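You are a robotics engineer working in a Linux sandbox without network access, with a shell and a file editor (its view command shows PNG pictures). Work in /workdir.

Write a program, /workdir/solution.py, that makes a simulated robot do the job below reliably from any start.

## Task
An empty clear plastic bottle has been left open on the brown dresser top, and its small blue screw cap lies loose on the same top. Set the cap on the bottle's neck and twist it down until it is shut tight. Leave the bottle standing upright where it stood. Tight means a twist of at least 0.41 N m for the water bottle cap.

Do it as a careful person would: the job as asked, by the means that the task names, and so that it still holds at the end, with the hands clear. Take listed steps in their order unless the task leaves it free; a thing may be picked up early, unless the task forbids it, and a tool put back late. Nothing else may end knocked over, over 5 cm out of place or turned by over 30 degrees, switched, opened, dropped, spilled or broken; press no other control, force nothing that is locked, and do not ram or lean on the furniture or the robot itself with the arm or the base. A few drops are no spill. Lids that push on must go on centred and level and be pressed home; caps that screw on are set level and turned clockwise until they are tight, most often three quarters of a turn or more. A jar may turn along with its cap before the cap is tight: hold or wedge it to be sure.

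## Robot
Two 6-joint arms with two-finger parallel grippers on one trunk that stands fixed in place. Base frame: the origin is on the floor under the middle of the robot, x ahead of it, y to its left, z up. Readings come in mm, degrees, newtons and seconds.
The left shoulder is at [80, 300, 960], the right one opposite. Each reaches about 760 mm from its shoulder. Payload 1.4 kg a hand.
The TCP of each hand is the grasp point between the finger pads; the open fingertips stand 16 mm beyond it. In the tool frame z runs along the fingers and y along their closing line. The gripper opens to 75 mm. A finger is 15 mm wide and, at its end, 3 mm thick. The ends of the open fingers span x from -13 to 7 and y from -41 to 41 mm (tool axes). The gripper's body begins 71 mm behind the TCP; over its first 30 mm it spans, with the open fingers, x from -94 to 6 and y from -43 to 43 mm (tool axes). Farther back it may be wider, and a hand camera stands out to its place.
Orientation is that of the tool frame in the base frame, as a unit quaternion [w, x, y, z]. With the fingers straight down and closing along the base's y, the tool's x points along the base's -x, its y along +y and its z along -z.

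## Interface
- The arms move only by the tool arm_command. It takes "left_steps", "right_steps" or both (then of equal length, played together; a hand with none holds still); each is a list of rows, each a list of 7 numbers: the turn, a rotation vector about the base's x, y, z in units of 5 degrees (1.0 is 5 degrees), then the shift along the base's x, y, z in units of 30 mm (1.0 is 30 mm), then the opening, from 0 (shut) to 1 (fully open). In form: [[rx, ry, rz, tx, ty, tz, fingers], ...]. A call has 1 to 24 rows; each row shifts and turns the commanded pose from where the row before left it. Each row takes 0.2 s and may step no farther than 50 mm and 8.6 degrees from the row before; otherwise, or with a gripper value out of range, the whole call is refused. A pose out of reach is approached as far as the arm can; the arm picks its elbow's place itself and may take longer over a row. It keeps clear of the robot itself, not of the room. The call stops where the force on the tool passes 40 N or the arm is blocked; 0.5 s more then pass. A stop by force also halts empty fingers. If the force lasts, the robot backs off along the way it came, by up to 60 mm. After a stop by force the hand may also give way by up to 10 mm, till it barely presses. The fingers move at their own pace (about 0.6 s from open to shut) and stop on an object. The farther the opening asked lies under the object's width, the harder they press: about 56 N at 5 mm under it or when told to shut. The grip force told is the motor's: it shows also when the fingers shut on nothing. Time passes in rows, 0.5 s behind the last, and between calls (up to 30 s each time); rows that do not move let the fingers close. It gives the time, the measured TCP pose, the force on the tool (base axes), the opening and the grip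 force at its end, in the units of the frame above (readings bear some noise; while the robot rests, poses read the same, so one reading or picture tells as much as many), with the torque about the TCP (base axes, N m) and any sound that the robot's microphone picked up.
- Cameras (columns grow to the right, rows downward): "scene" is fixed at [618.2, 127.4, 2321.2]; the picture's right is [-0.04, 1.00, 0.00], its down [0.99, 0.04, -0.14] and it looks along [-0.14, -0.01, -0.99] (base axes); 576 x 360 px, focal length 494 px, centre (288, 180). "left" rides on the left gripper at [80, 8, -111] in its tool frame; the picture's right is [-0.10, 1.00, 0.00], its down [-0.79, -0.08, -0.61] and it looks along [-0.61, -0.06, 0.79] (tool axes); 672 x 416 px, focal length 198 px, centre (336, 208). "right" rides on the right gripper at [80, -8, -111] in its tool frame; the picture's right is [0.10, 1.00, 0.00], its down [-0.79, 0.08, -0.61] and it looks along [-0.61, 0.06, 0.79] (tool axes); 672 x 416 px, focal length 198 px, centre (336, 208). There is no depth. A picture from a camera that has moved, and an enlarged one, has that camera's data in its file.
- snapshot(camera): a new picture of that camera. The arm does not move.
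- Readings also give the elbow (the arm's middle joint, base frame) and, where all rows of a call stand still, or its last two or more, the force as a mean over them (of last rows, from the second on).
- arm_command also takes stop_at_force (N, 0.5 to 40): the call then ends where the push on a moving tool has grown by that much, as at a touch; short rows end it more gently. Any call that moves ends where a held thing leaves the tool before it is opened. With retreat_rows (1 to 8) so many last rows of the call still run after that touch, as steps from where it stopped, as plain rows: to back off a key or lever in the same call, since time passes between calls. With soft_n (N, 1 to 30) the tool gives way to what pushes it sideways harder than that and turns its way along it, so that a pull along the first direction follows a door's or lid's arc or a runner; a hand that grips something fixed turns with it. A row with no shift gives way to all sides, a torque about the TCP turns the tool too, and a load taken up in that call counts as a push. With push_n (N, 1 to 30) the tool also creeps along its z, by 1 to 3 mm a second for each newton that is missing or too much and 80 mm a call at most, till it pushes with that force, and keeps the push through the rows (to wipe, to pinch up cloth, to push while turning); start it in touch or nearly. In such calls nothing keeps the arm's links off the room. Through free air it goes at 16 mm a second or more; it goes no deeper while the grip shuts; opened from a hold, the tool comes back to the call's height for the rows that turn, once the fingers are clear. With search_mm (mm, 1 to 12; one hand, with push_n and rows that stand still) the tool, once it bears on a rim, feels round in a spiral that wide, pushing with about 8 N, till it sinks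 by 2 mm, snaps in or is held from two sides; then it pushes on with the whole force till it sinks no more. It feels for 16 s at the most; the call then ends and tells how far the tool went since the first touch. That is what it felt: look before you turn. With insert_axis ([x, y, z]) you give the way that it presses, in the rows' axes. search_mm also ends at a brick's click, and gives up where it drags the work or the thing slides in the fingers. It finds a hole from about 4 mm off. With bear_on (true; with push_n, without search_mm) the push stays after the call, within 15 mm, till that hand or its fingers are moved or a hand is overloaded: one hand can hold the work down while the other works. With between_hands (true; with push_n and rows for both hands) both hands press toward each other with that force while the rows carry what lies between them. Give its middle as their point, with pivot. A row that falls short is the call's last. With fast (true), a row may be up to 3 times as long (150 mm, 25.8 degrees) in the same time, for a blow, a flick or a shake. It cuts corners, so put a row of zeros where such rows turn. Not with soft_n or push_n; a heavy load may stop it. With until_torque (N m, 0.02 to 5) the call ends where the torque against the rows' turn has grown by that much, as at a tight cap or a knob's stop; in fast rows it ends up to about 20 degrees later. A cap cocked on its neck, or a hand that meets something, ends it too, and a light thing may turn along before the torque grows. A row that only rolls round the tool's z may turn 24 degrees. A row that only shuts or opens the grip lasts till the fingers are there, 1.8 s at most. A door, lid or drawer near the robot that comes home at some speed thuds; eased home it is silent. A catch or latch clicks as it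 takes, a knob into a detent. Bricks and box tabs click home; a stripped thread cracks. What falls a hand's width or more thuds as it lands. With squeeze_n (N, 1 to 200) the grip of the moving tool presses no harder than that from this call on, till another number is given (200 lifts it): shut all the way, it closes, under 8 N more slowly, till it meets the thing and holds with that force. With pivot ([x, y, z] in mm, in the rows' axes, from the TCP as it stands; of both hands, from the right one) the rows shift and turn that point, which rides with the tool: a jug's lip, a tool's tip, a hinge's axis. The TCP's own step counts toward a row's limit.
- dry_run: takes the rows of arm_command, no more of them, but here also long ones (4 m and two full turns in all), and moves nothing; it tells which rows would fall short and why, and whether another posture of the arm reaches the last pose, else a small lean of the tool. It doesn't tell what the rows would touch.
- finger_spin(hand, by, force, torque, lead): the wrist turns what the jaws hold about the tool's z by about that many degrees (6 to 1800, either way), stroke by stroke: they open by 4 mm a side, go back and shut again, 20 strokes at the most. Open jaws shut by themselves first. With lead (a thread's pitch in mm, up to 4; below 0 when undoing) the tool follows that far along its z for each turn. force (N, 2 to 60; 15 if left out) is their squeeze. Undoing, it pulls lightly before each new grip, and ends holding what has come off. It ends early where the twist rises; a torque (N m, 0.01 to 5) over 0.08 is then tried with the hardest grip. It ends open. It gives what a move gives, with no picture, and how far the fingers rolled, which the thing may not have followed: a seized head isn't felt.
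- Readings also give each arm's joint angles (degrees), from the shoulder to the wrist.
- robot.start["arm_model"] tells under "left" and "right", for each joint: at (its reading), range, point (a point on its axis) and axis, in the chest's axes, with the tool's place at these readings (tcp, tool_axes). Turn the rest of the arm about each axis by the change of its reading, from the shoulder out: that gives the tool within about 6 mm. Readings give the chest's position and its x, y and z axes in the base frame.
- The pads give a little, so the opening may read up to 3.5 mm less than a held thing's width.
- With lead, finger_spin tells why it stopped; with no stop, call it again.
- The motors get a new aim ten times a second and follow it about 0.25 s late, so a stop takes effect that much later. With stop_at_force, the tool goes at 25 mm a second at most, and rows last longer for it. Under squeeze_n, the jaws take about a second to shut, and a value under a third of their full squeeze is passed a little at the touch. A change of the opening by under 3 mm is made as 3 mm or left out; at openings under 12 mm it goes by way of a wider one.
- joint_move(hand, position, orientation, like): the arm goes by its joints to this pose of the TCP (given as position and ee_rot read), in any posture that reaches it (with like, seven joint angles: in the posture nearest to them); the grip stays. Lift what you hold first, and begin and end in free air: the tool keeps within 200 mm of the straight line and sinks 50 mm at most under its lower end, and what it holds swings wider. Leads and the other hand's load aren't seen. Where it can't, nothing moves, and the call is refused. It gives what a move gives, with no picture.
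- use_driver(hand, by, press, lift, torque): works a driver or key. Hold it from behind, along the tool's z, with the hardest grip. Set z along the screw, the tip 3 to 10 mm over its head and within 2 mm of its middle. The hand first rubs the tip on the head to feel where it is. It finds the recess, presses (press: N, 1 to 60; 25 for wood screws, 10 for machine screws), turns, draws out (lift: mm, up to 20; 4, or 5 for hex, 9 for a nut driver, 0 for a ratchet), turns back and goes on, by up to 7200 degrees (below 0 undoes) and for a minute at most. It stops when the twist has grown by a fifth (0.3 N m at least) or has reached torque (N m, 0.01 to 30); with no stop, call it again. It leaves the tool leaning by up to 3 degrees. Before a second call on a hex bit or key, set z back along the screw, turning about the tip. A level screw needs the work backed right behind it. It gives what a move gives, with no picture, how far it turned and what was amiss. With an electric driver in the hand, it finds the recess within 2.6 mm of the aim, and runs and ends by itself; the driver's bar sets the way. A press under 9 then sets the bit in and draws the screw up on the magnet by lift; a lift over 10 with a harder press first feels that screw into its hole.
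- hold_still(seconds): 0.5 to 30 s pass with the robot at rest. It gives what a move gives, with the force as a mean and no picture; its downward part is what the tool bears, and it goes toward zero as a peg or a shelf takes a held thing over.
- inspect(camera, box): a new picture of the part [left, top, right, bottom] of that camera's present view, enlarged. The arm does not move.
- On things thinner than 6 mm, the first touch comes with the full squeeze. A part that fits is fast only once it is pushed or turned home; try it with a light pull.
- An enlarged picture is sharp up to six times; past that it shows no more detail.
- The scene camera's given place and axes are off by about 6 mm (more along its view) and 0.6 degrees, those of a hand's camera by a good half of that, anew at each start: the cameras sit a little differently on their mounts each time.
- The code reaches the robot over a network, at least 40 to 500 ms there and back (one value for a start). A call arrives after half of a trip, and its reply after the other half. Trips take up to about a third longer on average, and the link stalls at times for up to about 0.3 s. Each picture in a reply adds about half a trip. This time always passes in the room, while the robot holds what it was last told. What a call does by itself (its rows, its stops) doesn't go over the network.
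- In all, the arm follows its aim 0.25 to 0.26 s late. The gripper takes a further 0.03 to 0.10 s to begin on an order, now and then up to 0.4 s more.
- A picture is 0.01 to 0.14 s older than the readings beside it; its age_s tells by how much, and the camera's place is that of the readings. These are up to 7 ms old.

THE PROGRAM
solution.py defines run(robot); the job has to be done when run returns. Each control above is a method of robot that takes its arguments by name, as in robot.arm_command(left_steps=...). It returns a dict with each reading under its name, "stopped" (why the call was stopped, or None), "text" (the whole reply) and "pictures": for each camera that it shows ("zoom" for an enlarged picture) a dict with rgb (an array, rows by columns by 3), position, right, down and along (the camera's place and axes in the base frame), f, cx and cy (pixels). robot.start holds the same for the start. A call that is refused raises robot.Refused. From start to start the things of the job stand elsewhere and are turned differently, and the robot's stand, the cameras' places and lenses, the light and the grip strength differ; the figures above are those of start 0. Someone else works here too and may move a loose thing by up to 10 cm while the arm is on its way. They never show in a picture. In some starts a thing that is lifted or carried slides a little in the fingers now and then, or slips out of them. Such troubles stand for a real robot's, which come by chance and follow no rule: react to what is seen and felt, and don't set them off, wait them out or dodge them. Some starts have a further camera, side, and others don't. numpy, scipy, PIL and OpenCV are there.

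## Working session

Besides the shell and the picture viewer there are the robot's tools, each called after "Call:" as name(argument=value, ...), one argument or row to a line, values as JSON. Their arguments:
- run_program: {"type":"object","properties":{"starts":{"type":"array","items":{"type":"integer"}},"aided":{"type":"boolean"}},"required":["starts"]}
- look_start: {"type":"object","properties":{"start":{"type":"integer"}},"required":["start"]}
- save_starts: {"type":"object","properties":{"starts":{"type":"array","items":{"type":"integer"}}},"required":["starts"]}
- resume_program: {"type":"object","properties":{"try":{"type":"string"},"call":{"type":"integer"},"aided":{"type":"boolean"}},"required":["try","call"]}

Start 0 reads:
t: 0.0
left_position: [397.6, 299.6, 885.7]
left_ee_rot: [0.003, 0.005, 1.0, 0.003]
left_contact_force: [0.7, 0.3, -0.8]
left_moment: [-0.02, -0.01, 0.01]
left_gripper_width: 75.0
left_finger_force: 0.0
left_joint angles: [0.3, 26.6, 0.0, 93.2, 59.9, 90.3, -0.3]
left_elbow: [198.0, 299.1, 1195.9]
right_position: [396.7, -299.4, 884.8]
right_ee_rot: [0.0, -0.004, 1.0, -0.003]
right_contact_force: [-0.9, 0.0, 0.1]
right_moment: [-0.02, -0.01, -0.02]
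right_gripper_width: 75.0
right_finger_force: 0.1
right_joint angles: [0.3, 26.7, 0.0, 93.4, 59.9, 90.3, -0.2]
right_elbow: [199.0, -299.1, 1196.0]
chest position: [-0.1, -0.1, 960.1]
chest axes: [[1.0, 0.0, 0.0], [0.0, 1.0, 0.0], [0.0, 0.0, 1.0]]
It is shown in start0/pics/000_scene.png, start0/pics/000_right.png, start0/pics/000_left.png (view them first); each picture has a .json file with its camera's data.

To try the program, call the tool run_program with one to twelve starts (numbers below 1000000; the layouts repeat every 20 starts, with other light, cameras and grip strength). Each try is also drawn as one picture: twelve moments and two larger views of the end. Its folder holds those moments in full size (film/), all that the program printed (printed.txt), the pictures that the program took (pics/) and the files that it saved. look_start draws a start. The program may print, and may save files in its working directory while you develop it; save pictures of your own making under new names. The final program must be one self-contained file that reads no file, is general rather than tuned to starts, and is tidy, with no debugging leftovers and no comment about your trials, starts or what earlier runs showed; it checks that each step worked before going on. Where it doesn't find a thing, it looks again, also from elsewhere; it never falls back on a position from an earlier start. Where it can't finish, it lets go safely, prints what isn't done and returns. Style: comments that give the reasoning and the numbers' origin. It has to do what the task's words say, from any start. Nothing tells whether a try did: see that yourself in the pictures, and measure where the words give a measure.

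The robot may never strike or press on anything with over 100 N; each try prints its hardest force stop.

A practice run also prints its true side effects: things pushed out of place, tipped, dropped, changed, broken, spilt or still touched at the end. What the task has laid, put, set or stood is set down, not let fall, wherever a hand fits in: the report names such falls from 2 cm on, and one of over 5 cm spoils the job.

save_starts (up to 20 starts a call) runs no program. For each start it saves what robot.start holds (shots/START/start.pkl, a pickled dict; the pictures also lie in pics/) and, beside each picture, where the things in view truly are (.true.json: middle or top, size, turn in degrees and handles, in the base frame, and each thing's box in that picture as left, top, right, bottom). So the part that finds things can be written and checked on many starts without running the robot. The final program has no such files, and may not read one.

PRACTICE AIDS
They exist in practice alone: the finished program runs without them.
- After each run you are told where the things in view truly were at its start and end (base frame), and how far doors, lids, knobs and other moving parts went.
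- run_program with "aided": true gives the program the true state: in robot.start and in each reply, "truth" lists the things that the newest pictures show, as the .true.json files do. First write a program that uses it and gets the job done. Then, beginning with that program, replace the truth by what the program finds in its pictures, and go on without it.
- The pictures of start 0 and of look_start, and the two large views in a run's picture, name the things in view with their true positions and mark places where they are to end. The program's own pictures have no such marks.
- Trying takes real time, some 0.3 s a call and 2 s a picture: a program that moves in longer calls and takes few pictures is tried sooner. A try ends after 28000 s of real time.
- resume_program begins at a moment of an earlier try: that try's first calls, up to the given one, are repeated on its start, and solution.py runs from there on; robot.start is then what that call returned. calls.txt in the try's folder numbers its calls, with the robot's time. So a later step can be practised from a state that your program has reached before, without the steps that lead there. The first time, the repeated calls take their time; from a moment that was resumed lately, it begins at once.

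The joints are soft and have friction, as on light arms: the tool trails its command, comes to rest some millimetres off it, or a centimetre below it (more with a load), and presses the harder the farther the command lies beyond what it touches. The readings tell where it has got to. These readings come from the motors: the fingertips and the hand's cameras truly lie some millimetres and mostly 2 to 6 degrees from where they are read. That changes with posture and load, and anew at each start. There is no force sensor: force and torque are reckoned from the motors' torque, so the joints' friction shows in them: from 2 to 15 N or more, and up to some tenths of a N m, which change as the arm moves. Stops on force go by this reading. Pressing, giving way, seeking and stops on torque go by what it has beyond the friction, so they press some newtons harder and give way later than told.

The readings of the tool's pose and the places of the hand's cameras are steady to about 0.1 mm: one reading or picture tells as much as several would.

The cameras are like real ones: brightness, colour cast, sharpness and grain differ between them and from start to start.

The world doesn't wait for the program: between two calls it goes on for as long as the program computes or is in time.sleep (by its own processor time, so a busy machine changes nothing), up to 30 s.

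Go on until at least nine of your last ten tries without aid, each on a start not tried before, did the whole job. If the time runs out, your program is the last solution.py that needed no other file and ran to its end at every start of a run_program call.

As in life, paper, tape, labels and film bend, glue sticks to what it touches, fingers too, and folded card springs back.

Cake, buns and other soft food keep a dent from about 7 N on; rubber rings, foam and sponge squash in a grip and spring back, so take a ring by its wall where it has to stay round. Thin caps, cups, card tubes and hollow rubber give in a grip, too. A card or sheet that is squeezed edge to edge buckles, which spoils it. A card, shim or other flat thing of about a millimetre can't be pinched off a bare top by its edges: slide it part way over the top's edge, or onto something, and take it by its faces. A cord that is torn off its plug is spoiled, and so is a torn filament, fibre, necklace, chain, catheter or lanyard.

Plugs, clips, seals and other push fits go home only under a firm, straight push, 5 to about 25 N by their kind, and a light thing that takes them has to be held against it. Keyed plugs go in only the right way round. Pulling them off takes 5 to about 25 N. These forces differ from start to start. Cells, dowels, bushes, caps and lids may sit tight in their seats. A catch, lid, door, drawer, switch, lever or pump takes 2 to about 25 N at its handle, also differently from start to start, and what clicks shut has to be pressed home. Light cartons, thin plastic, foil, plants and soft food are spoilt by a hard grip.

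```bash
cd /workdir; ls -laR . | head -50; cat start0/pics/*.json; nproc; free -g; python3 -c "import cv2, scipy, numpy; print(cv2.__version__, scipy.__version__, numpy.__version__)"
```

```text
.:
total 16
drwxr-xr-x  4 agent agent 4096 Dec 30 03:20 .
drwxr-xr-x 22 root  root  4096 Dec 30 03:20 ..
drwxr-xr-x  2 agent agent 4096 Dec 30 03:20 pics
drwxr-xr-x  3 agent agent 4096 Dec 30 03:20 start0

./pics:
total 8
drwxr-xr-x 2 agent agent 4096 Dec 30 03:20 .
drwxr-xr-x 4 agent agent 4096 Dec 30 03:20 ..

./start0:
total 12
drwxr-xr-x 3 agent agent 4096 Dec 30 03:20 .
drwxr-xr-x 4 agent agent 4096 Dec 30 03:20 ..
drwxr-xr-x 2 agent agent 4096 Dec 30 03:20 pics

./start0/pics:
total 1064
drwxr-xr-x 2 agent agent   4096 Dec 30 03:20 .
drwxr-xr-x 3 agent agent   4096 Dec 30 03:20 ..
-rw-r--r-- 1 agent agent    196 Jan  1  1970 000_left.json
-rw-r--r-- 1 agent agent 389351 Jan  1  1970 000_left.png
-rw-r--r-- 1 agent agent    196 Jan  1  1970 000_right.json
-rw-r--r-- 1 agent agent 384084 Jan  1  1970 000_right.png
-rw-r--r-- 1 agent agent    196 Jan  1  1970 000_scene.json
-rw-r--r-- 1 agent agent 287543 Jan  1  1970 000_scene.png
{"position": [317.4, 308.0, 996.6], "right": [0.1072, 0.9942, 0.0037], "down": [0.7834, -0.0867, 0.6155], "along": [0.6122, -0.0631, -0.7882], "f": 197.5, "cx": 336.0, "cy": 208.0, "age_s": 0.034}{"position": [316.8, -307.8, 994.0], "right": [-0.1061, 0.9944, -0.007], "down": [0.7864, 0.0882, 0.6115], "along": [0.6086, 0.0593, -0.7913], "f": 197.5, "cx": 336.0, "cy": 208.0, "age_s": 0.035}{"position": [618.2, 127.4, 2321.2], "right": [-0.0403, 0.9992, 0.0], "down": [0.9894, 0.0399, -0.1394], "along": [-0.1393, -0.0056, -0.9902], "f": 494.5, "cx": 288.0, "cy": 180.0, "age_s": 0.048}2
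               total        used        free      shared  buff/cache   available
Mem:               3           0           3           0           0           3
Swap:              0           0           0
4.12.0 1.16.1 2.3.5
```

View /workdir/start0/pics/000_scene.png

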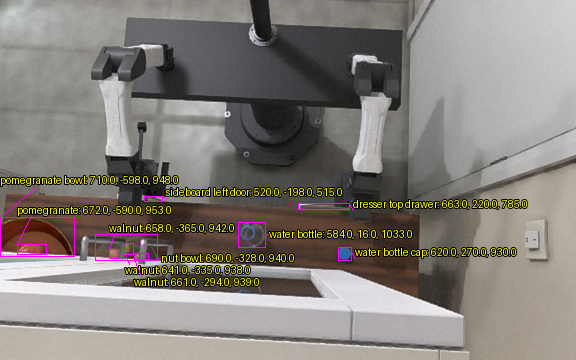

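View /workdir/start0/pics/000_right.png

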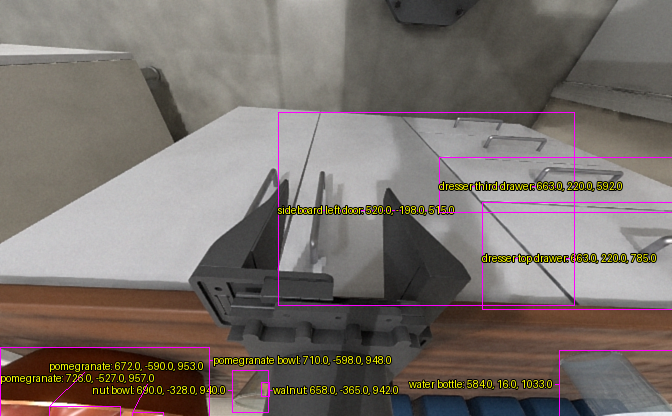

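View /workdir/start0/pics/000_left.png

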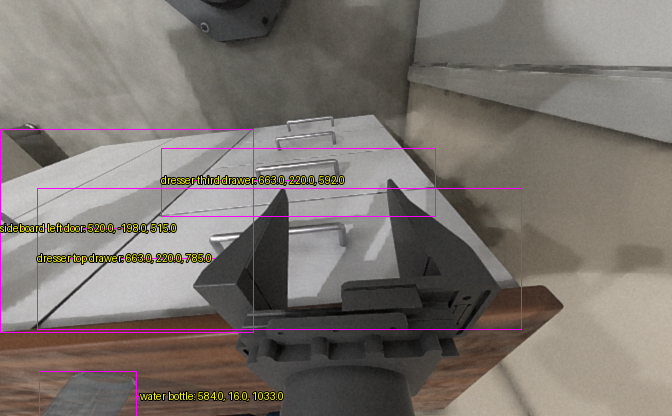

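Call:
save_starts(
  starts=[0,1,2,3,4,5,6,7,8,9,10,11,12,13,14,15,16,17,18,19],
)

```text
shots/0: start.pkl, pics/000_scene.true.json, pics/000_right.true.json, pics/000_left.true.json
shots/1: start.pkl, pics/000_scene.true.json, pics/000_right.true.json, pics/000_left.true.json, pics/000_side.true.json
shots/2: start.pkl, pics/000_scene.true.json, pics/000_right.true.json, pics/000_left.true.json
shots/3: start.pkl, pics/000_scene.true.json, pics/000_right.true.json, pics/000_left.true.json
shots/4: start.pkl, pics/000_scene.true.json, pics/000_right.true.json, pics/000_left.true.json, pics/000_side.true.json
shots/5: start.pkl, pics/000_scene.true.json, pics/000_right.true.json, pics/000_left.true.json
shots/6: start.pkl, pics/000_scene.true.json, pics/000_right.true.json, pics/000_left.true.json, pics/000_side.true.json
shots/7: start.pkl, pics/000_scene.true.json, pics/000_right.true.json, pics/000_left.true.json, pics/000_side.true.json
shots/8: start.pkl, pics/000_scene.true.json, pics/000_right.true.json, pics/000_left.true.json
shots/9: start.pkl, pics/000_scene.true.json, pics/000_right.true.json, pics/000_left.true.json
shots/10: start.pkl, pics/000_scene.true.json, pics/000_right.true.json, pics/000_left.true.json
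shots/11: start.pkl, pics/000_scene.true.json, pics/000_right.true.json, pics/000_left.true.json, pics/000_side.true.json
shots/12: start.pkl, pics/000_scene.true.json, pics/000_right.true.json, pics/000_left.true.json, pics/000_side.true.json
shots/13: start.pkl, pics/000_scene.true.json, pics/000_right.true.json, pics/000_left.true.json
shots/14: start.pkl, pics/000_scene.true.json, pics/000_right.true.json, pics/000_left.true.json, pics/000_side.true.json
shots/15: start.pkl, pics/000_scene.true.json, pics/000_right.true.json, pics/000_left.true.json
shots/16: start.pkl, pics/000_scene.true.json, pics/000_right.true.json, pics/000_left.true.json, pics/000_side.true.json
shots/17: start.pkl, pics/000_scene.true.json, pics/000_right.true.json, pics/000_left.true.json, pics/000_side.true.json
shots/18: start.pkl, pics/000_scene.true.json, pics/000_right.true.json, pics/000_left.true.json, pics/000_side.true.json
shots/19: start.pkl, pics/000_scene.true.json, pics/000_right.true.json, pics/000_left.true.json, pics/000_side.true.json
```

Call:
look_start(
  start=1,
)

```text
t: 0.0
left_position: [397.5, 303.0, 884.1]
left_ee_rot: [0.001, 0.0, 1.0, 0.004]
left_contact_force: [0.0, 0.1, 0.0]
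left_moment: [0.04, 0.03, -0.01]
left_gripper_width: 75.0
left_finger_force: 0.1
left_joint angles: [-0.2, 26.8, 0.0, 93.3, 59.8, 90.4, -0.3]
left_elbow: [199.1, 301.0, 1196.1]
right_position: [399.1, -302.4, 876.2]
right_ee_rot: [0.005, -0.002, 1.0, -0.004]
right_contact_force: [-1.4, -0.1, -0.2]
right_moment: [0.02, -0.01, 0.01]
right_gripper_width: 75.0
right_finger_force: 0.1
right_joint angles: [-0.1, 27.2, 0.0, 94.5, 57.6, 90.5, -0.3]
right_elbow: [200.9, -300.0, 1195.0]
chest position: [0.1, 0.2, 960.1]
chest axes: [[1.0, 0.0, 0.0], [0.0, 1.0, 0.0], [0.0, 0.0, 1.0]]
pictures: runs/002_start1/pics/000_scene.png, runs/002_start1/pics/000_right.png, runs/002_start1/pics/000_left.png, runs/002_start1/pics/000_side.png
```

```bash
cd /workdir; cat shots/0/pics/000_scene.true.json; echo; python3 -c "
import pickle
s=pickle.load(open('shots/1/start.pkl','rb'))
for k,v in s.items():
    if k=='pictures':
        for c,p in v.items(): print(c,{a:(b.shape if hasattr(b,'shape') and b.ndim==3 else b) for a,b in p.items()})
    else: print(k,repr(v))
"; ls shots/1/pics
```

```text
{"time_s": 0.0, "things": [{"name": "water bottle", "centre": [584.0, 16.0, 1033.0], "size": [60.0, 60.0, 223.0], "yaw": 81.0, "tilt": 0, "foot_top_z": [922.0, 1145.0], "box": [238, 222, 265, 247]}, {"name": "water bottle cap", "centre": [620.0, 270.0, 930.0], "size": [34.0, 34.0, 16.0], "yaw": -180.0, "tilt": 0, "foot_top_z": [922.0, 938.0], "box": [338, 247, 351, 260]}, {"name": "walnut", "centre": [641.0, -335.0, 938.0], "size": [39.0, 28.0, 30.0], "yaw": 110.0, "tilt": 37, "foot_top_z": [912.0, 963.0], "box": [125, 243, 133, 254]}, {"name": "walnut", "centre": [661.0, -294.0, 939.0], "size": [43.0, 32.0, 32.0], "yaw": 123.0, "tilt": 31, "foot_top_z": [914.0, 964.0], "box": [134, 253, 148, 259]},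 {"name": "walnut", "centre": [658.0, -365.0, 942.0], "size": [43.0, 33.0, 32.0], "yaw": 42.0, "tilt": 81, "foot_top_z": [920.0, 963.0], "box": [109, 249, 119, 258]}, {"name": "dresser top drawer", "centre": [663.0, 220.0, 785.0], "handles": [[480.0, 220.0, 818.0]], "moves": "slides", "axis": [-1.0, 0.0, 0.0], "now": 0.0, "shut_open": [0.0, 300.0], "box": [298, 203, 349, 209]}, {"name": "nut bowl", "centre": [690.0, -328.0, 940.0], "size": [180.0, 171.0, 37.0], "yaw": -180.0, "tilt": 0, "foot_top_z": [922.0, 959.0], "box": [95, 234, 157, 260]}, {"name": "sideboard left door", "centre": [520.0, -198.0, 515.0], "handles": [[480.0, -320.0, 773.0]], "moves": "turns", "axis": [0.0, 0.0, -1.0], "pivot": [513.0, -36.0, 130.0], "now": 0.0, "shut_open": [0.0, 95.0], "box": [144, 196, 162, 201]}, {"name": "dresser third drawer", "centre": [663.0, 220.0, 592.0], "handles": [[480.0, 220.0, 626.0]], "moves": "slides", "axis": [-1.0, 0.0, 0.0], "now": 0.0, "shut_open": [0.0, 300.0]}, {"name": "pomegranate", "centre": [726.0, -527.0, 957.0], "size": [77.0, 77.0, 71.0], "yaw": -175.0, "tilt": 19, "foot_top_z": [909.0, 1005.0]}, {"name": "pomegranate", "centre": [672.0, -590.0, 953.0], "size": [78.0, 78.0, 72.0], "yaw": 114.0, "tilt": 52, "foot_top_z": [895.0, 1010.0], "box": [17, 244, 46, 254]}, {"name": "pomegranate bowl", "centre": [710.0, -598.0, 948.0], "size": [280.0, 266.0, 52.0], "yaw": -180.0, "tilt": 0, "foot_top_z": [922.0, 974.0], "box": [0, 217, 74, 256]}]}
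stopped None
text 't: 0.0\nleft_position: [397.5, 303.0, 884.1]\nleft_ee_rot: [0.001, 0.0, 1.0, 0.004]\nleft_contact_force: [0.0, 0.1, 0.0]\nleft_moment: [0.04, 0.03, -0.01]\nleft_gripper_width: 75.0\nleft_finger_force: 0.1\nleft_joint angles: [-0.2, 26.8, 0.0, 93.3, 59.8, 90.4, -0.3]\nleft_elbow: [199.1, 301.0, 1196.1]\nright_position: [399.1, -302.4, 876.2]\nright_ee_rot: [0.005, -0.002, 1.0, -0.004]\nright_contact_force: [-1.4, -0.1, -0.2]\nright_moment: [0.02, -0.01, 0.01]\nright_gripper_width: 75.0\nright_finger_force: 0.1\nright_joint angles: [-0.1, 27.2, 0.0, 94.5, 57.6, 90.5, -0.3]\nright_elbow: [200.9, -300.0, 1195.0]\nchest position: [0.1, 0.2, 960.1]\nchest axes: [[1.0, 0.0, 0.0], [0.0, 1.0, 0.0], [0.0, 0.0, 1.0]]'
t 0.0
left_position [397.5, 303.0, 884.1]
left_ee_rot [0.001, 0.0, 1.0, 0.004]
left_contact_force [0.0, 0.1, 0.0]
left_moment [0.04, 0.03, -0.01]
left_gripper_width 75.0
left_finger_force 0.1
left_joint angles [-0.2, 26.8, 0.0, 93.3, 59.8, 90.4, -0.3]
left_elbow [199.1, 301.0, 1196.1]
right_position [399.1, -302.4, 876.2]
right_ee_rot [0.005, -0.002, 1.0, -0.004]
right_contact_force [-1.4, -0.1, -0.2]
right_moment [0.02, -0.01, 0.01]
right_gripper_width 75.0
right_finger_force 0.1
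right_joint angles [-0.1, 27.2, 0.0, 94.5, 57.6, 90.5, -0.3]
right_elbow [200.9, -300.0, 1195.0]
chest position [0.1, 0.2, 960.1]
chest axes [[1.0, 0.0, 0.0], [0.0, 1.0, 0.0], [0.0, 0.0, 1.0]]
scene {'position': array([ 520. ,   74.7, 1977.6]), 'right': array([0.5804, 0.8143, 0.    ]), 'down': array([ 0.8073, -0.5754, -0.1313]), 'along': array([-0.1069,  0.0762, -0.9913]), 'f': 494.5, 'cx': 288.0, 'cy': 180.0, 'age_s': 0.031, 'rgb': (360, 576, 3)}
right {'position': array([ 318.2, -309.4,  984.8]), 'right': array([-0.1007,  0.9949, -0.0116]), 'down': array([0.7799, 0.0862, 0.6199]), 'along': array([ 0.6178,  0.0533, -0.7846]), 'f': 197.5, 'cx': 336.0, 'cy': 208.0, 'age_s': 0.038, 'rgb': (416, 672, 3)}
left {'position': array([316.9, 310.3, 995.2]), 'right': array([0.0983, 0.9951, 0.0066]), 'down': array([ 0.786 , -0.0816,  0.6128]), 'along': array([ 0.6103, -0.0551, -0.7902]), 'f': 197.5, 'cx': 336.0, 'cy': 208.0, 'age_s': 0.021, 'rgb': (416, 672, 3)}
side {'position': array([  414.9, -1180.9,  1324.9]), 'right': array([ 0.9998, -0.0217,  0.    ]), 'down': array([-0.0019, -0.088 , -0.9961]), 'along': array([ 0.0216,  0.9959, -0.0881]), 'f': 417.6, 'cx': 272.0, 'cy': 152.0, 'age_s': 0.042, 'rgb': (304, 544, 3)}
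arm_model {'left': {'at': [-0.23, 26.84, 0.0, 93.26, 59.81, 90.45, -0.27], 'range': [[-148.0, 173.0], [-88.0, 118.0], [0.0, 0.0], [2.0, 175.0], [-88.0, 88.0], [2.0, 178.0], [-118.0, 118.0]], 'point': [[60.0, 300.0, -40.9], [80.0, 300.1, 0.0], [80.0, 300.1, 0.0], [199.2, 300.5, 235.6], [441.3, 301.5, 164.6], [480.9, 301.7, 90.6], [441.4, 301.8, 55.3]], 'axis': [[0.0, 0.0, -1.0], [-0.004, 1.0, 0.0], [0.0, 0.0, 0.0], [-0.004, 1.0, 0.0], [-0.004, 1.0, 0.0], [1.0, 0.004, 0.0015], [-0.0015, -0.0079, 1.0]], 'slides': [False, False, False, False, False, False, False], 'tcp': [397.6, 302.9, -75.8], 'tool_axes': [[-1.0, 0.0006, -0.0015], [0.0006, 1.0, 0.0079], [0.0015, 0.0079, -1.0]]}, 'right': {'at': [-0.09, 27.21, 0.0, 94.52, 57.64, 90.51, -0.29], 'range': [[-148.0, 173.0], [-88.0, 118.0], [0.0, 0.0], [2.0, 175.0], [-88.0, 88.0], [2.0, 178.0], [-118.0, 118.0]], 'point': [[60.0, -300.0, -40.9], [80.0, -300.0, 0.0], [80.0, -300.0, 0.0], [200.7, -300.2, 234.8], [440.6, -300.6, 157.0], [481.0, -300.7, 83.4], [441.8, -300.9, 47.7]], 'axis': [[0.0, 0.0, 1.0], [0.0016, 1.0, 0.0], [0.0, 0.0, 0.0], [0.0016, 1.0, 0.0], [0.0016, 1.0, 0.0], [-0.9999, 0.0016, -0.011], [0.0109, -0.009, -0.9999]], 'slides': [False, False, False, False, False, False, False], 'tcp': [399.3, -302.3, -83.8], 'tool_axes': [[-0.9999, -0.0034, -0.0109], [-0.0033, 1.0, -0.009], [0.0109, -0.009, -0.9999]]}}
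000_left.json
000_left.png
000_left.true.json
000_right.json
000_right.png
000_right.true.json
000_scene.json
000_scene.png
000_scene.true.json
000_side.json
000_side.png
000_side.true.json
```

```bash
cd /workdir; python3 -c "
import json,glob,pickle
for i in range(20):
    s=pickle.load(open(f'shots/{i}/start.pkl','rb'))
    d={}
    for f in glob.glob(f'shots/{i}/pics/*.true.json'):
        j=json.load(open(f))
        for t in (j if isinstance(j,list) else j.get('things',j)):
            d[t['name']]=t
    print(i, {k:(v.get('middle') or v.get('top'), v.get('size')) for k,v in d.items() if 'bottle' in k}, list(s['pictures']))
    print('    ', [k for k in d if 'bottle' not in k])
"
```

```text
0 {'water bottle': (None, [60.0, 60.0, 223.0]), 'water bottle cap': (None, [34.0, 34.0, 16.0])} ['scene', 'right', 'left']
     ['walnut', 'dresser top drawer', 'nut bowl', 'sideboard left door', 'dresser third drawer', 'pomegranate', 'pomegranate bowl']
1 {'water bottle': (None, [60.0, 60.0, 223.0]), 'water bottle cap': (None, [34.0, 34.0, 16.0])} ['scene', 'right', 'left', 'side']
     ['walnut', 'nut bowl', 'pomegranate', 'pomegranate bowl', 'dresser top drawer', 'pistachios tin', 'sideboard left door', 'raisins tin']
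2 {'water bottle': (None, [60.0, 60.0, 223.0]), 'water bottle cap': (None, [34.0, 34.0, 16.0])} ['scene', 'right', 'left']
     ['walnut', 'nut bowl', 'dresser top drawer', 'sideboard left door', 'dresser third drawer']
3 {'water bottle': (None, [60.0, 60.0, 223.0]), 'water bottle cap': (None, [34.0, 34.0, 16.0])} ['scene', 'right', 'left']
     ['walnut', 'nut bowl', 'dresser top drawer', 'pomegranate', 'pomegranate bowl', 'sideboard left door', 'dresser third drawer']
4 {'water bottle': (None, [60.0, 60.0, 223.0]), 'water bottle cap': (None, [34.0, 34.0, 16.0])} ['scene', 'right', 'left', 'side']
     ['walnut', 'nut bowl', 'dresser top drawer', 'sideboard left door', 'dresser third drawer', 'pomegranate']
5 {'water bottle': (None, [60.0, 60.0, 223.0]), 'water bottle cap': (None, [34.0, 34.0, 16.0])} ['scene', 'right', 'left']
     ['walnut', 'dresser top drawer', 'nut bowl', 'sideboard left door', 'pomegranate', 'dresser third drawer']
6 {'water bottle': (None, [60.0, 60.0, 223.0]), 'water bottle cap': (None, [34.0, 34.0, 16.0])} ['scene', 'right', 'left', 'side']
     ['walnut', 'nut bowl', 'dresser top drawer', 'sideboard left door', 'pomegranate', 'dresser third drawer']
7 {'water bottle': (None, [60.0, 60.0, 223.0]), 'water bottle cap': (None, [34.0, 34.0, 16.0])} ['scene', 'right', 'left', 'side']
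     ['walnut', 'dresser top drawer', 'nut bowl', 'pomegranate', 'pomegranate bowl', 'sideboard left door', 'dresser third drawer']
8 {'water bottle': (None, [60.0, 60.0, 223.0]), 'water bottle cap': (None, [34.0, 34.0, 16.0])} ['scene', 'right', 'left']
     ['walnut', 'nut bowl', 'pomegranate', 'pomegranate bowl', 'dresser top drawer', 'sideboard left door', 'pistachios tin', 'raisins tin', 'melon seeds tin']
9 {'water bottle': (None, [60.0, 60.0, 223.0]), 'water bottle cap': (None, [34.0, 34.0, 16.0])} ['scene', 'right', 'left']
     ['walnut', 'dresser top drawer', 'nut bowl', 'pomegranate bowl', 'sideboard left door', 'dresser third drawer', 'sideboard right door']
10 {'water bottle': (None, [60.0, 60.0, 223.0]), 'water bottle cap': (None, [34.0, 34.0, 16.0])} ['scene', 'right', 'left']
     ['walnut', 'nut bowl', 'dresser top drawer', 'pomegranate', 'sideboard left door', 'pomegranate bowl']
11 {'water bottle': (None, [60.0, 60.0, 223.0]), 'water bottle cap': (None, [34.0, 34.0, 16.0])} ['scene', 'right', 'left', 'side']
     ['walnut', 'nut bowl', 'dresser top drawer', 'sideboard left door', 'dresser third drawer', 'pomegranate']
12 {'water bottle': (None, [60.0, 60.0, 223.0]), 'water bottle cap': (None, [34.0, 34.0, 16.0])} ['scene', 'right', 'left', 'side']
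     ['walnut', 'nut bowl', 'pomegranate', 'dresser top drawer', 'pomegranate bowl', 'sideboard left door']
13 {'water bottle': (None, [60.0, 60.0, 223.0]), 'water bottle cap': (None, [34.0, 34.0, 16.0])} ['scene', 'right', 'left']
     ['walnut', 'nut bowl', 'dresser top drawer', 'sideboard left door']
14 {'water bottle': (None, [60.0, 60.0, 223.0]), 'water bottle cap': (None, [34.0, 34.0, 16.0])} ['scene', 'right', 'left', 'side']
     ['walnut', 'nut bowl', 'dresser top drawer', 'sideboard left door']
15 {'water bottle': (None, [60.0, 60.0, 223.0]), 'water bottle cap': (None, [34.0, 34.0, 16.0])} ['scene', 'right', 'left']
     ['walnut', 'dresser top drawer', 'nut bowl', 'pomegranate', 'sideboard left door', 'pomegranate bowl', 'dresser third drawer']
16 {'water bottle': (None, [60.0, 60.0, 223.0]), 'water bottle cap': (None, [34.0, 34.0, 16.0])} ['scene', 'right', 'left', 'side']
     ['walnut', 'nut bowl', 'dresser top drawer', 'sideboard left door', 'dresser third drawer', 'pomegranate']
17 {'water bottle': (None, [60.0, 60.0, 223.0]), 'water bottle cap': (None, [34.0, 34.0, 16.0])} ['scene', 'right', 'left', 'side']
     ['walnut', 'nut bowl', 'dresser top drawer', 'pomegranate', 'pomegranate bowl', 'sideboard left door']
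18 {'water bottle': (None, [60.0, 60.0, 223.0]), 'water bottle cap': (None, [34.0, 34.0, 16.0])} ['scene', 'right', 'left', 'side']
     ['walnut', 'nut bowl', 'dresser top drawer', 'sideboard left door', 'pomegranate', 'dresser third drawer']
19 {'water bottle': (None, [60.0, 60.0, 223.0]), 'water bottle cap': (None, [34.0, 34.0, 16.0])} ['scene', 'right', 'left', 'side']
     ['walnut', 'nut bowl', 'dresser top drawer', 'sideboard left door', 'pomegranate', 'dresser third drawer']
```

```bash
cd /workdir; mkdir -p dev; cat > dev/common.py <<'E'
import json,glob,pickle,numpy as np
def load(i):
    s=pickle.load(open(f'/workdir/shots/{i}/start.pkl','rb'))
    d={}
    for f in sorted(glob.glob(f'/workdir/shots/{i}/pics/*.true.json')):
        for t in json.load(open(f))['things']:
            d.setdefault(t['name'],t)
    return s,d
E
cd dev; python3 -c "
from common import *
import cv2
ims=[]
for i in range(20):
    s,d=load(i)
    b,c=d['water bottle'],d['water bottle cap']
    print(i,b['centre'],b['foot_top_z'],c['centre'],c['tilt'],'nut',d['nut bowl']['centre'],'drw',d['dresser top drawer']['handles'],d['dresser top drawer']['axis'], s['pictures']['scene']['position'],s['pictures']['scene']['f'], s['pictures'].get('side',{}).get('position'), s['left_position'])
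    im=s['pictures']['scene']['rgb'][...,::-1].copy(); cv2.putText(im,str(i),(5,25),0,0.8,(0,255,255),2); ims.append(im)
for k in range(2):
    x=ims[k*10:k*10+10]+[ims[0]*0]*2
    cv2.imwrite(f'm{k}.png',np.vstack([np.hstack(x[r*3:r*3+3]) for r in range(4)]))
"
```

```text
0 [584.0, 16.0, 1033.0] [922.0, 1145.0] [620.0, 270.0, 930.0] 0 nut [690.0, -328.0, 940.0] drw [[480.0, 220.0, 818.0]] [-1.0, 0.0, 0.0] [ 618.2  127.4 2321.2] 494.5 None [397.6, 299.6, 885.7]
1 [533.0, 107.0, 1033.0] [922.0, 1145.0] [620.0, 220.0, 930.0] 0 nut [581.0, -260.0, 940.0] drw [[480.0, 170.0, 818.0]] [-1.0, 0.0, 0.0] [ 520.    74.7 1977.6] 494.5 [  414.9 -1180.9  1324.9] [397.5, 303.0, 884.1]
2 [626.0, -61.0, 1033.0] [922.0, 1145.0] [620.0, 220.0, 930.0] 0 nut [690.0, -372.0, 940.0] drw [[480.0, 170.0, 818.0]] [-1.0, 0.0, 0.0] [ 577.7  -99.2 2341.8] 494.5 None [397.9, 300.5, 886.4]
3 [586.0, 52.0, 1033.0] [922.0, 1145.0] [620.0, 270.0, 930.0] 0 nut [661.0, -210.0, 940.0] drw [[480.0, 220.0, 818.0]] [-1.0, 0.0, 0.0] [ 525.5   90.8 1979.8] 494.5 None [397.4, 297.1, 885.3]
4 [540.0, -6.0, 1033.0] [922.0, 1145.0] [620.0, 220.0, 930.0] 0 nut [690.0, -380.0, 940.0] drw [[480.0, 170.0, 818.0]] [-1.0, 0.0, 0.0] [ 115.9 -950.7 1775.2] 494.5 [  94.1  327.2 1826.6] [397.2, 299.5, 884.7]
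5 [606.0, 85.0, 1033.0] [922.0, 1145.0] [670.0, 270.0, 930.0] 0 nut [740.0, -299.0, 940.0] drw [[530.0, 220.0, 818.0]] [-1.0, 0.0, 0.0] [ 545.1  111.1 1988.3] 494.5 None [397.4, 297.3, 884.8]
6 [667.0, 127.0, 1033.0] [922.0, 1145.0] [670.0, 220.0, 930.0] 0 nut [740.0, -323.0, 940.0] drw [[530.0, 170.0, 818.0]] [-1.0, 0.0, 0.0] [ 185.5  349.1 1847.1] 494.5 [ 168.8 -980.9 1750.8] [400.1, 303.1, 884.9]
7 [663.0, 62.0, 1033.0] [922.0, 1145.0] [620.0, 270.0, 930.0] 0 nut [690.0, -256.0, 940.0] drw [[480.0, 220.0, 818.0]] [-1.0, 0.0, 0.0] [  486.  -1579.3  1458.5] 494.5 [  450.8 -2657.2  1675.1] [395.8, 300.0, 888.1]
8 [624.0, -68.0, 1033.0] [922.0, 1145.0] [670.0, 220.0, 930.0] 0 nut [636.0, -260.0, 940.0] drw [[530.0, 170.0, 818.0]] [-1.0, 0.0, 0.0] [ 559.6  -64.4 1996.4] 494.5 None [393.4, 302.2, 891.3]
9 [566.0, 29.0, 1033.0] [922.0, 1145.0] [620.0, 270.0, 930.0] 0 nut [690.0, -251.0, 940.0] drw [[480.0, 220.0, 818.0]] [-1.0, 0.0, 0.0] [ 640.1   26.3 2324. ] 494.5 None [396.9, 300.7, 885.0]
10 [629.0, -103.0, 1033.0] [922.0, 1145.0] [670.0, 170.0, 930.0] 0 nut [696.0, -310.0, 940.0] drw [[530.0, 120.0, 818.0]] [-1.0, 0.0, 0.0] [  622.7 -1585.9  1409.8] 494.5 None [398.4, 296.9, 885.3]
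11 [741.0, 6.0, 1033.0] [922.0, 1145.0] [620.0, 220.0, 930.0] 0 nut [690.0, -381.0, 940.0] drw [[480.0, 170.0, 818.0]] [-1.0, 0.0, 0.0] [ -370.2 -1879.8  1468.5] 494.5 [  420.5 -2098.2  1468.8] [393.8, 300.3, 889.5]
12 [598.0, -68.0, 1033.0] [922.0, 1145.0] [620.0, 220.0, 930.0] 0 nut [611.0, -260.0, 940.0] drw [[480.0, 170.0, 818.0]] [-1.0, 0.0, 0.0] [ -450.6 -1259.2  1410.6] 494.5 [-1100.5 -2126.9  1596.7] [397.8, 300.1, 885.4]
13 [645.0, 38.0, 1033.0] [922.0, 1145.0] [670.0, 170.0, 930.0] 0 nut [740.0, -393.0, 940.0] drw [[530.0, 120.0, 818.0]] [-1.0, 0.0, 0.0] [ 704.2  131.5 2332.8] 494.5 None [398.2, 297.3, 885.2]
14 [735.0, 8.0, 1033.0] [922.0, 1145.0] [670.0, 220.0, 930.0] 0 nut [740.0, -372.0, 940.0] drw [[530.0, 170.0, 818.0]] [-1.0, 0.0, 0.0] [ 199.9 -569.1 1687.4] 386.7 [ -81.9 -988.  2249.9] [397.7, 302.7, 885.5]
15 [631.0, 86.0, 1033.0] [922.0, 1145.0] [670.0, 270.0, 930.0] 0 nut [740.0, -239.0, 940.0] drw [[530.0, 220.0, 818.0]] [-1.0, 0.0, 0.0] [ 603.   148.5 2340. ] 494.5 None [397.0, 300.0, 885.9]
16 [583.0, -36.0, 1033.0] [922.0, 1145.0] [670.0, 220.0, 930.0] 0 nut [740.0, -335.0, 940.0] drw [[530.0, 170.0, 818.0]] [-1.0, 0.0, 0.0] [ 682.1  -80.5 2325.2] 494.5 [  451.7 -1582.3  1380.9] [398.9, 299.2, 885.0]
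17 [669.0, -40.0, 1033.0] [922.0, 1145.0] [620.0, 220.0, 930.0] 0 nut [624.0, -260.0, 940.0] drw [[480.0, 170.0, 818.0]] [-1.0, 0.0, 0.0] [  476.  -1192.4  1337.1] 494.5 [  431.3 -2079.4  1482.8] [397.2, 302.3, 884.8]
18 [606.0, 73.0, 1033.0] [922.0, 1145.0] [670.0, 220.0, 930.0] 0 nut [740.0, -308.0, 940.0] drw [[530.0, 170.0, 818.0]] [-1.0, 0.0, 0.0] [ 554.1   98.8 2339.4] 494.5 [  387.2 -1181.7  1339.2] [397.9, 297.0, 885.6]
19 [717.0, 3.0, 1033.0] [922.0, 1145.0] [620.0, 170.0, 930.0] 0 nut [690.0, -371.0, 940.0] drw [[480.0, 120.0, 818.0]] [-1.0, 0.0, 0.0] [  -4.8 -691.7 1969.7] 494.5 [  158.6 -1336.5  1961. ] [398.0, 299.3, 885.0]
```

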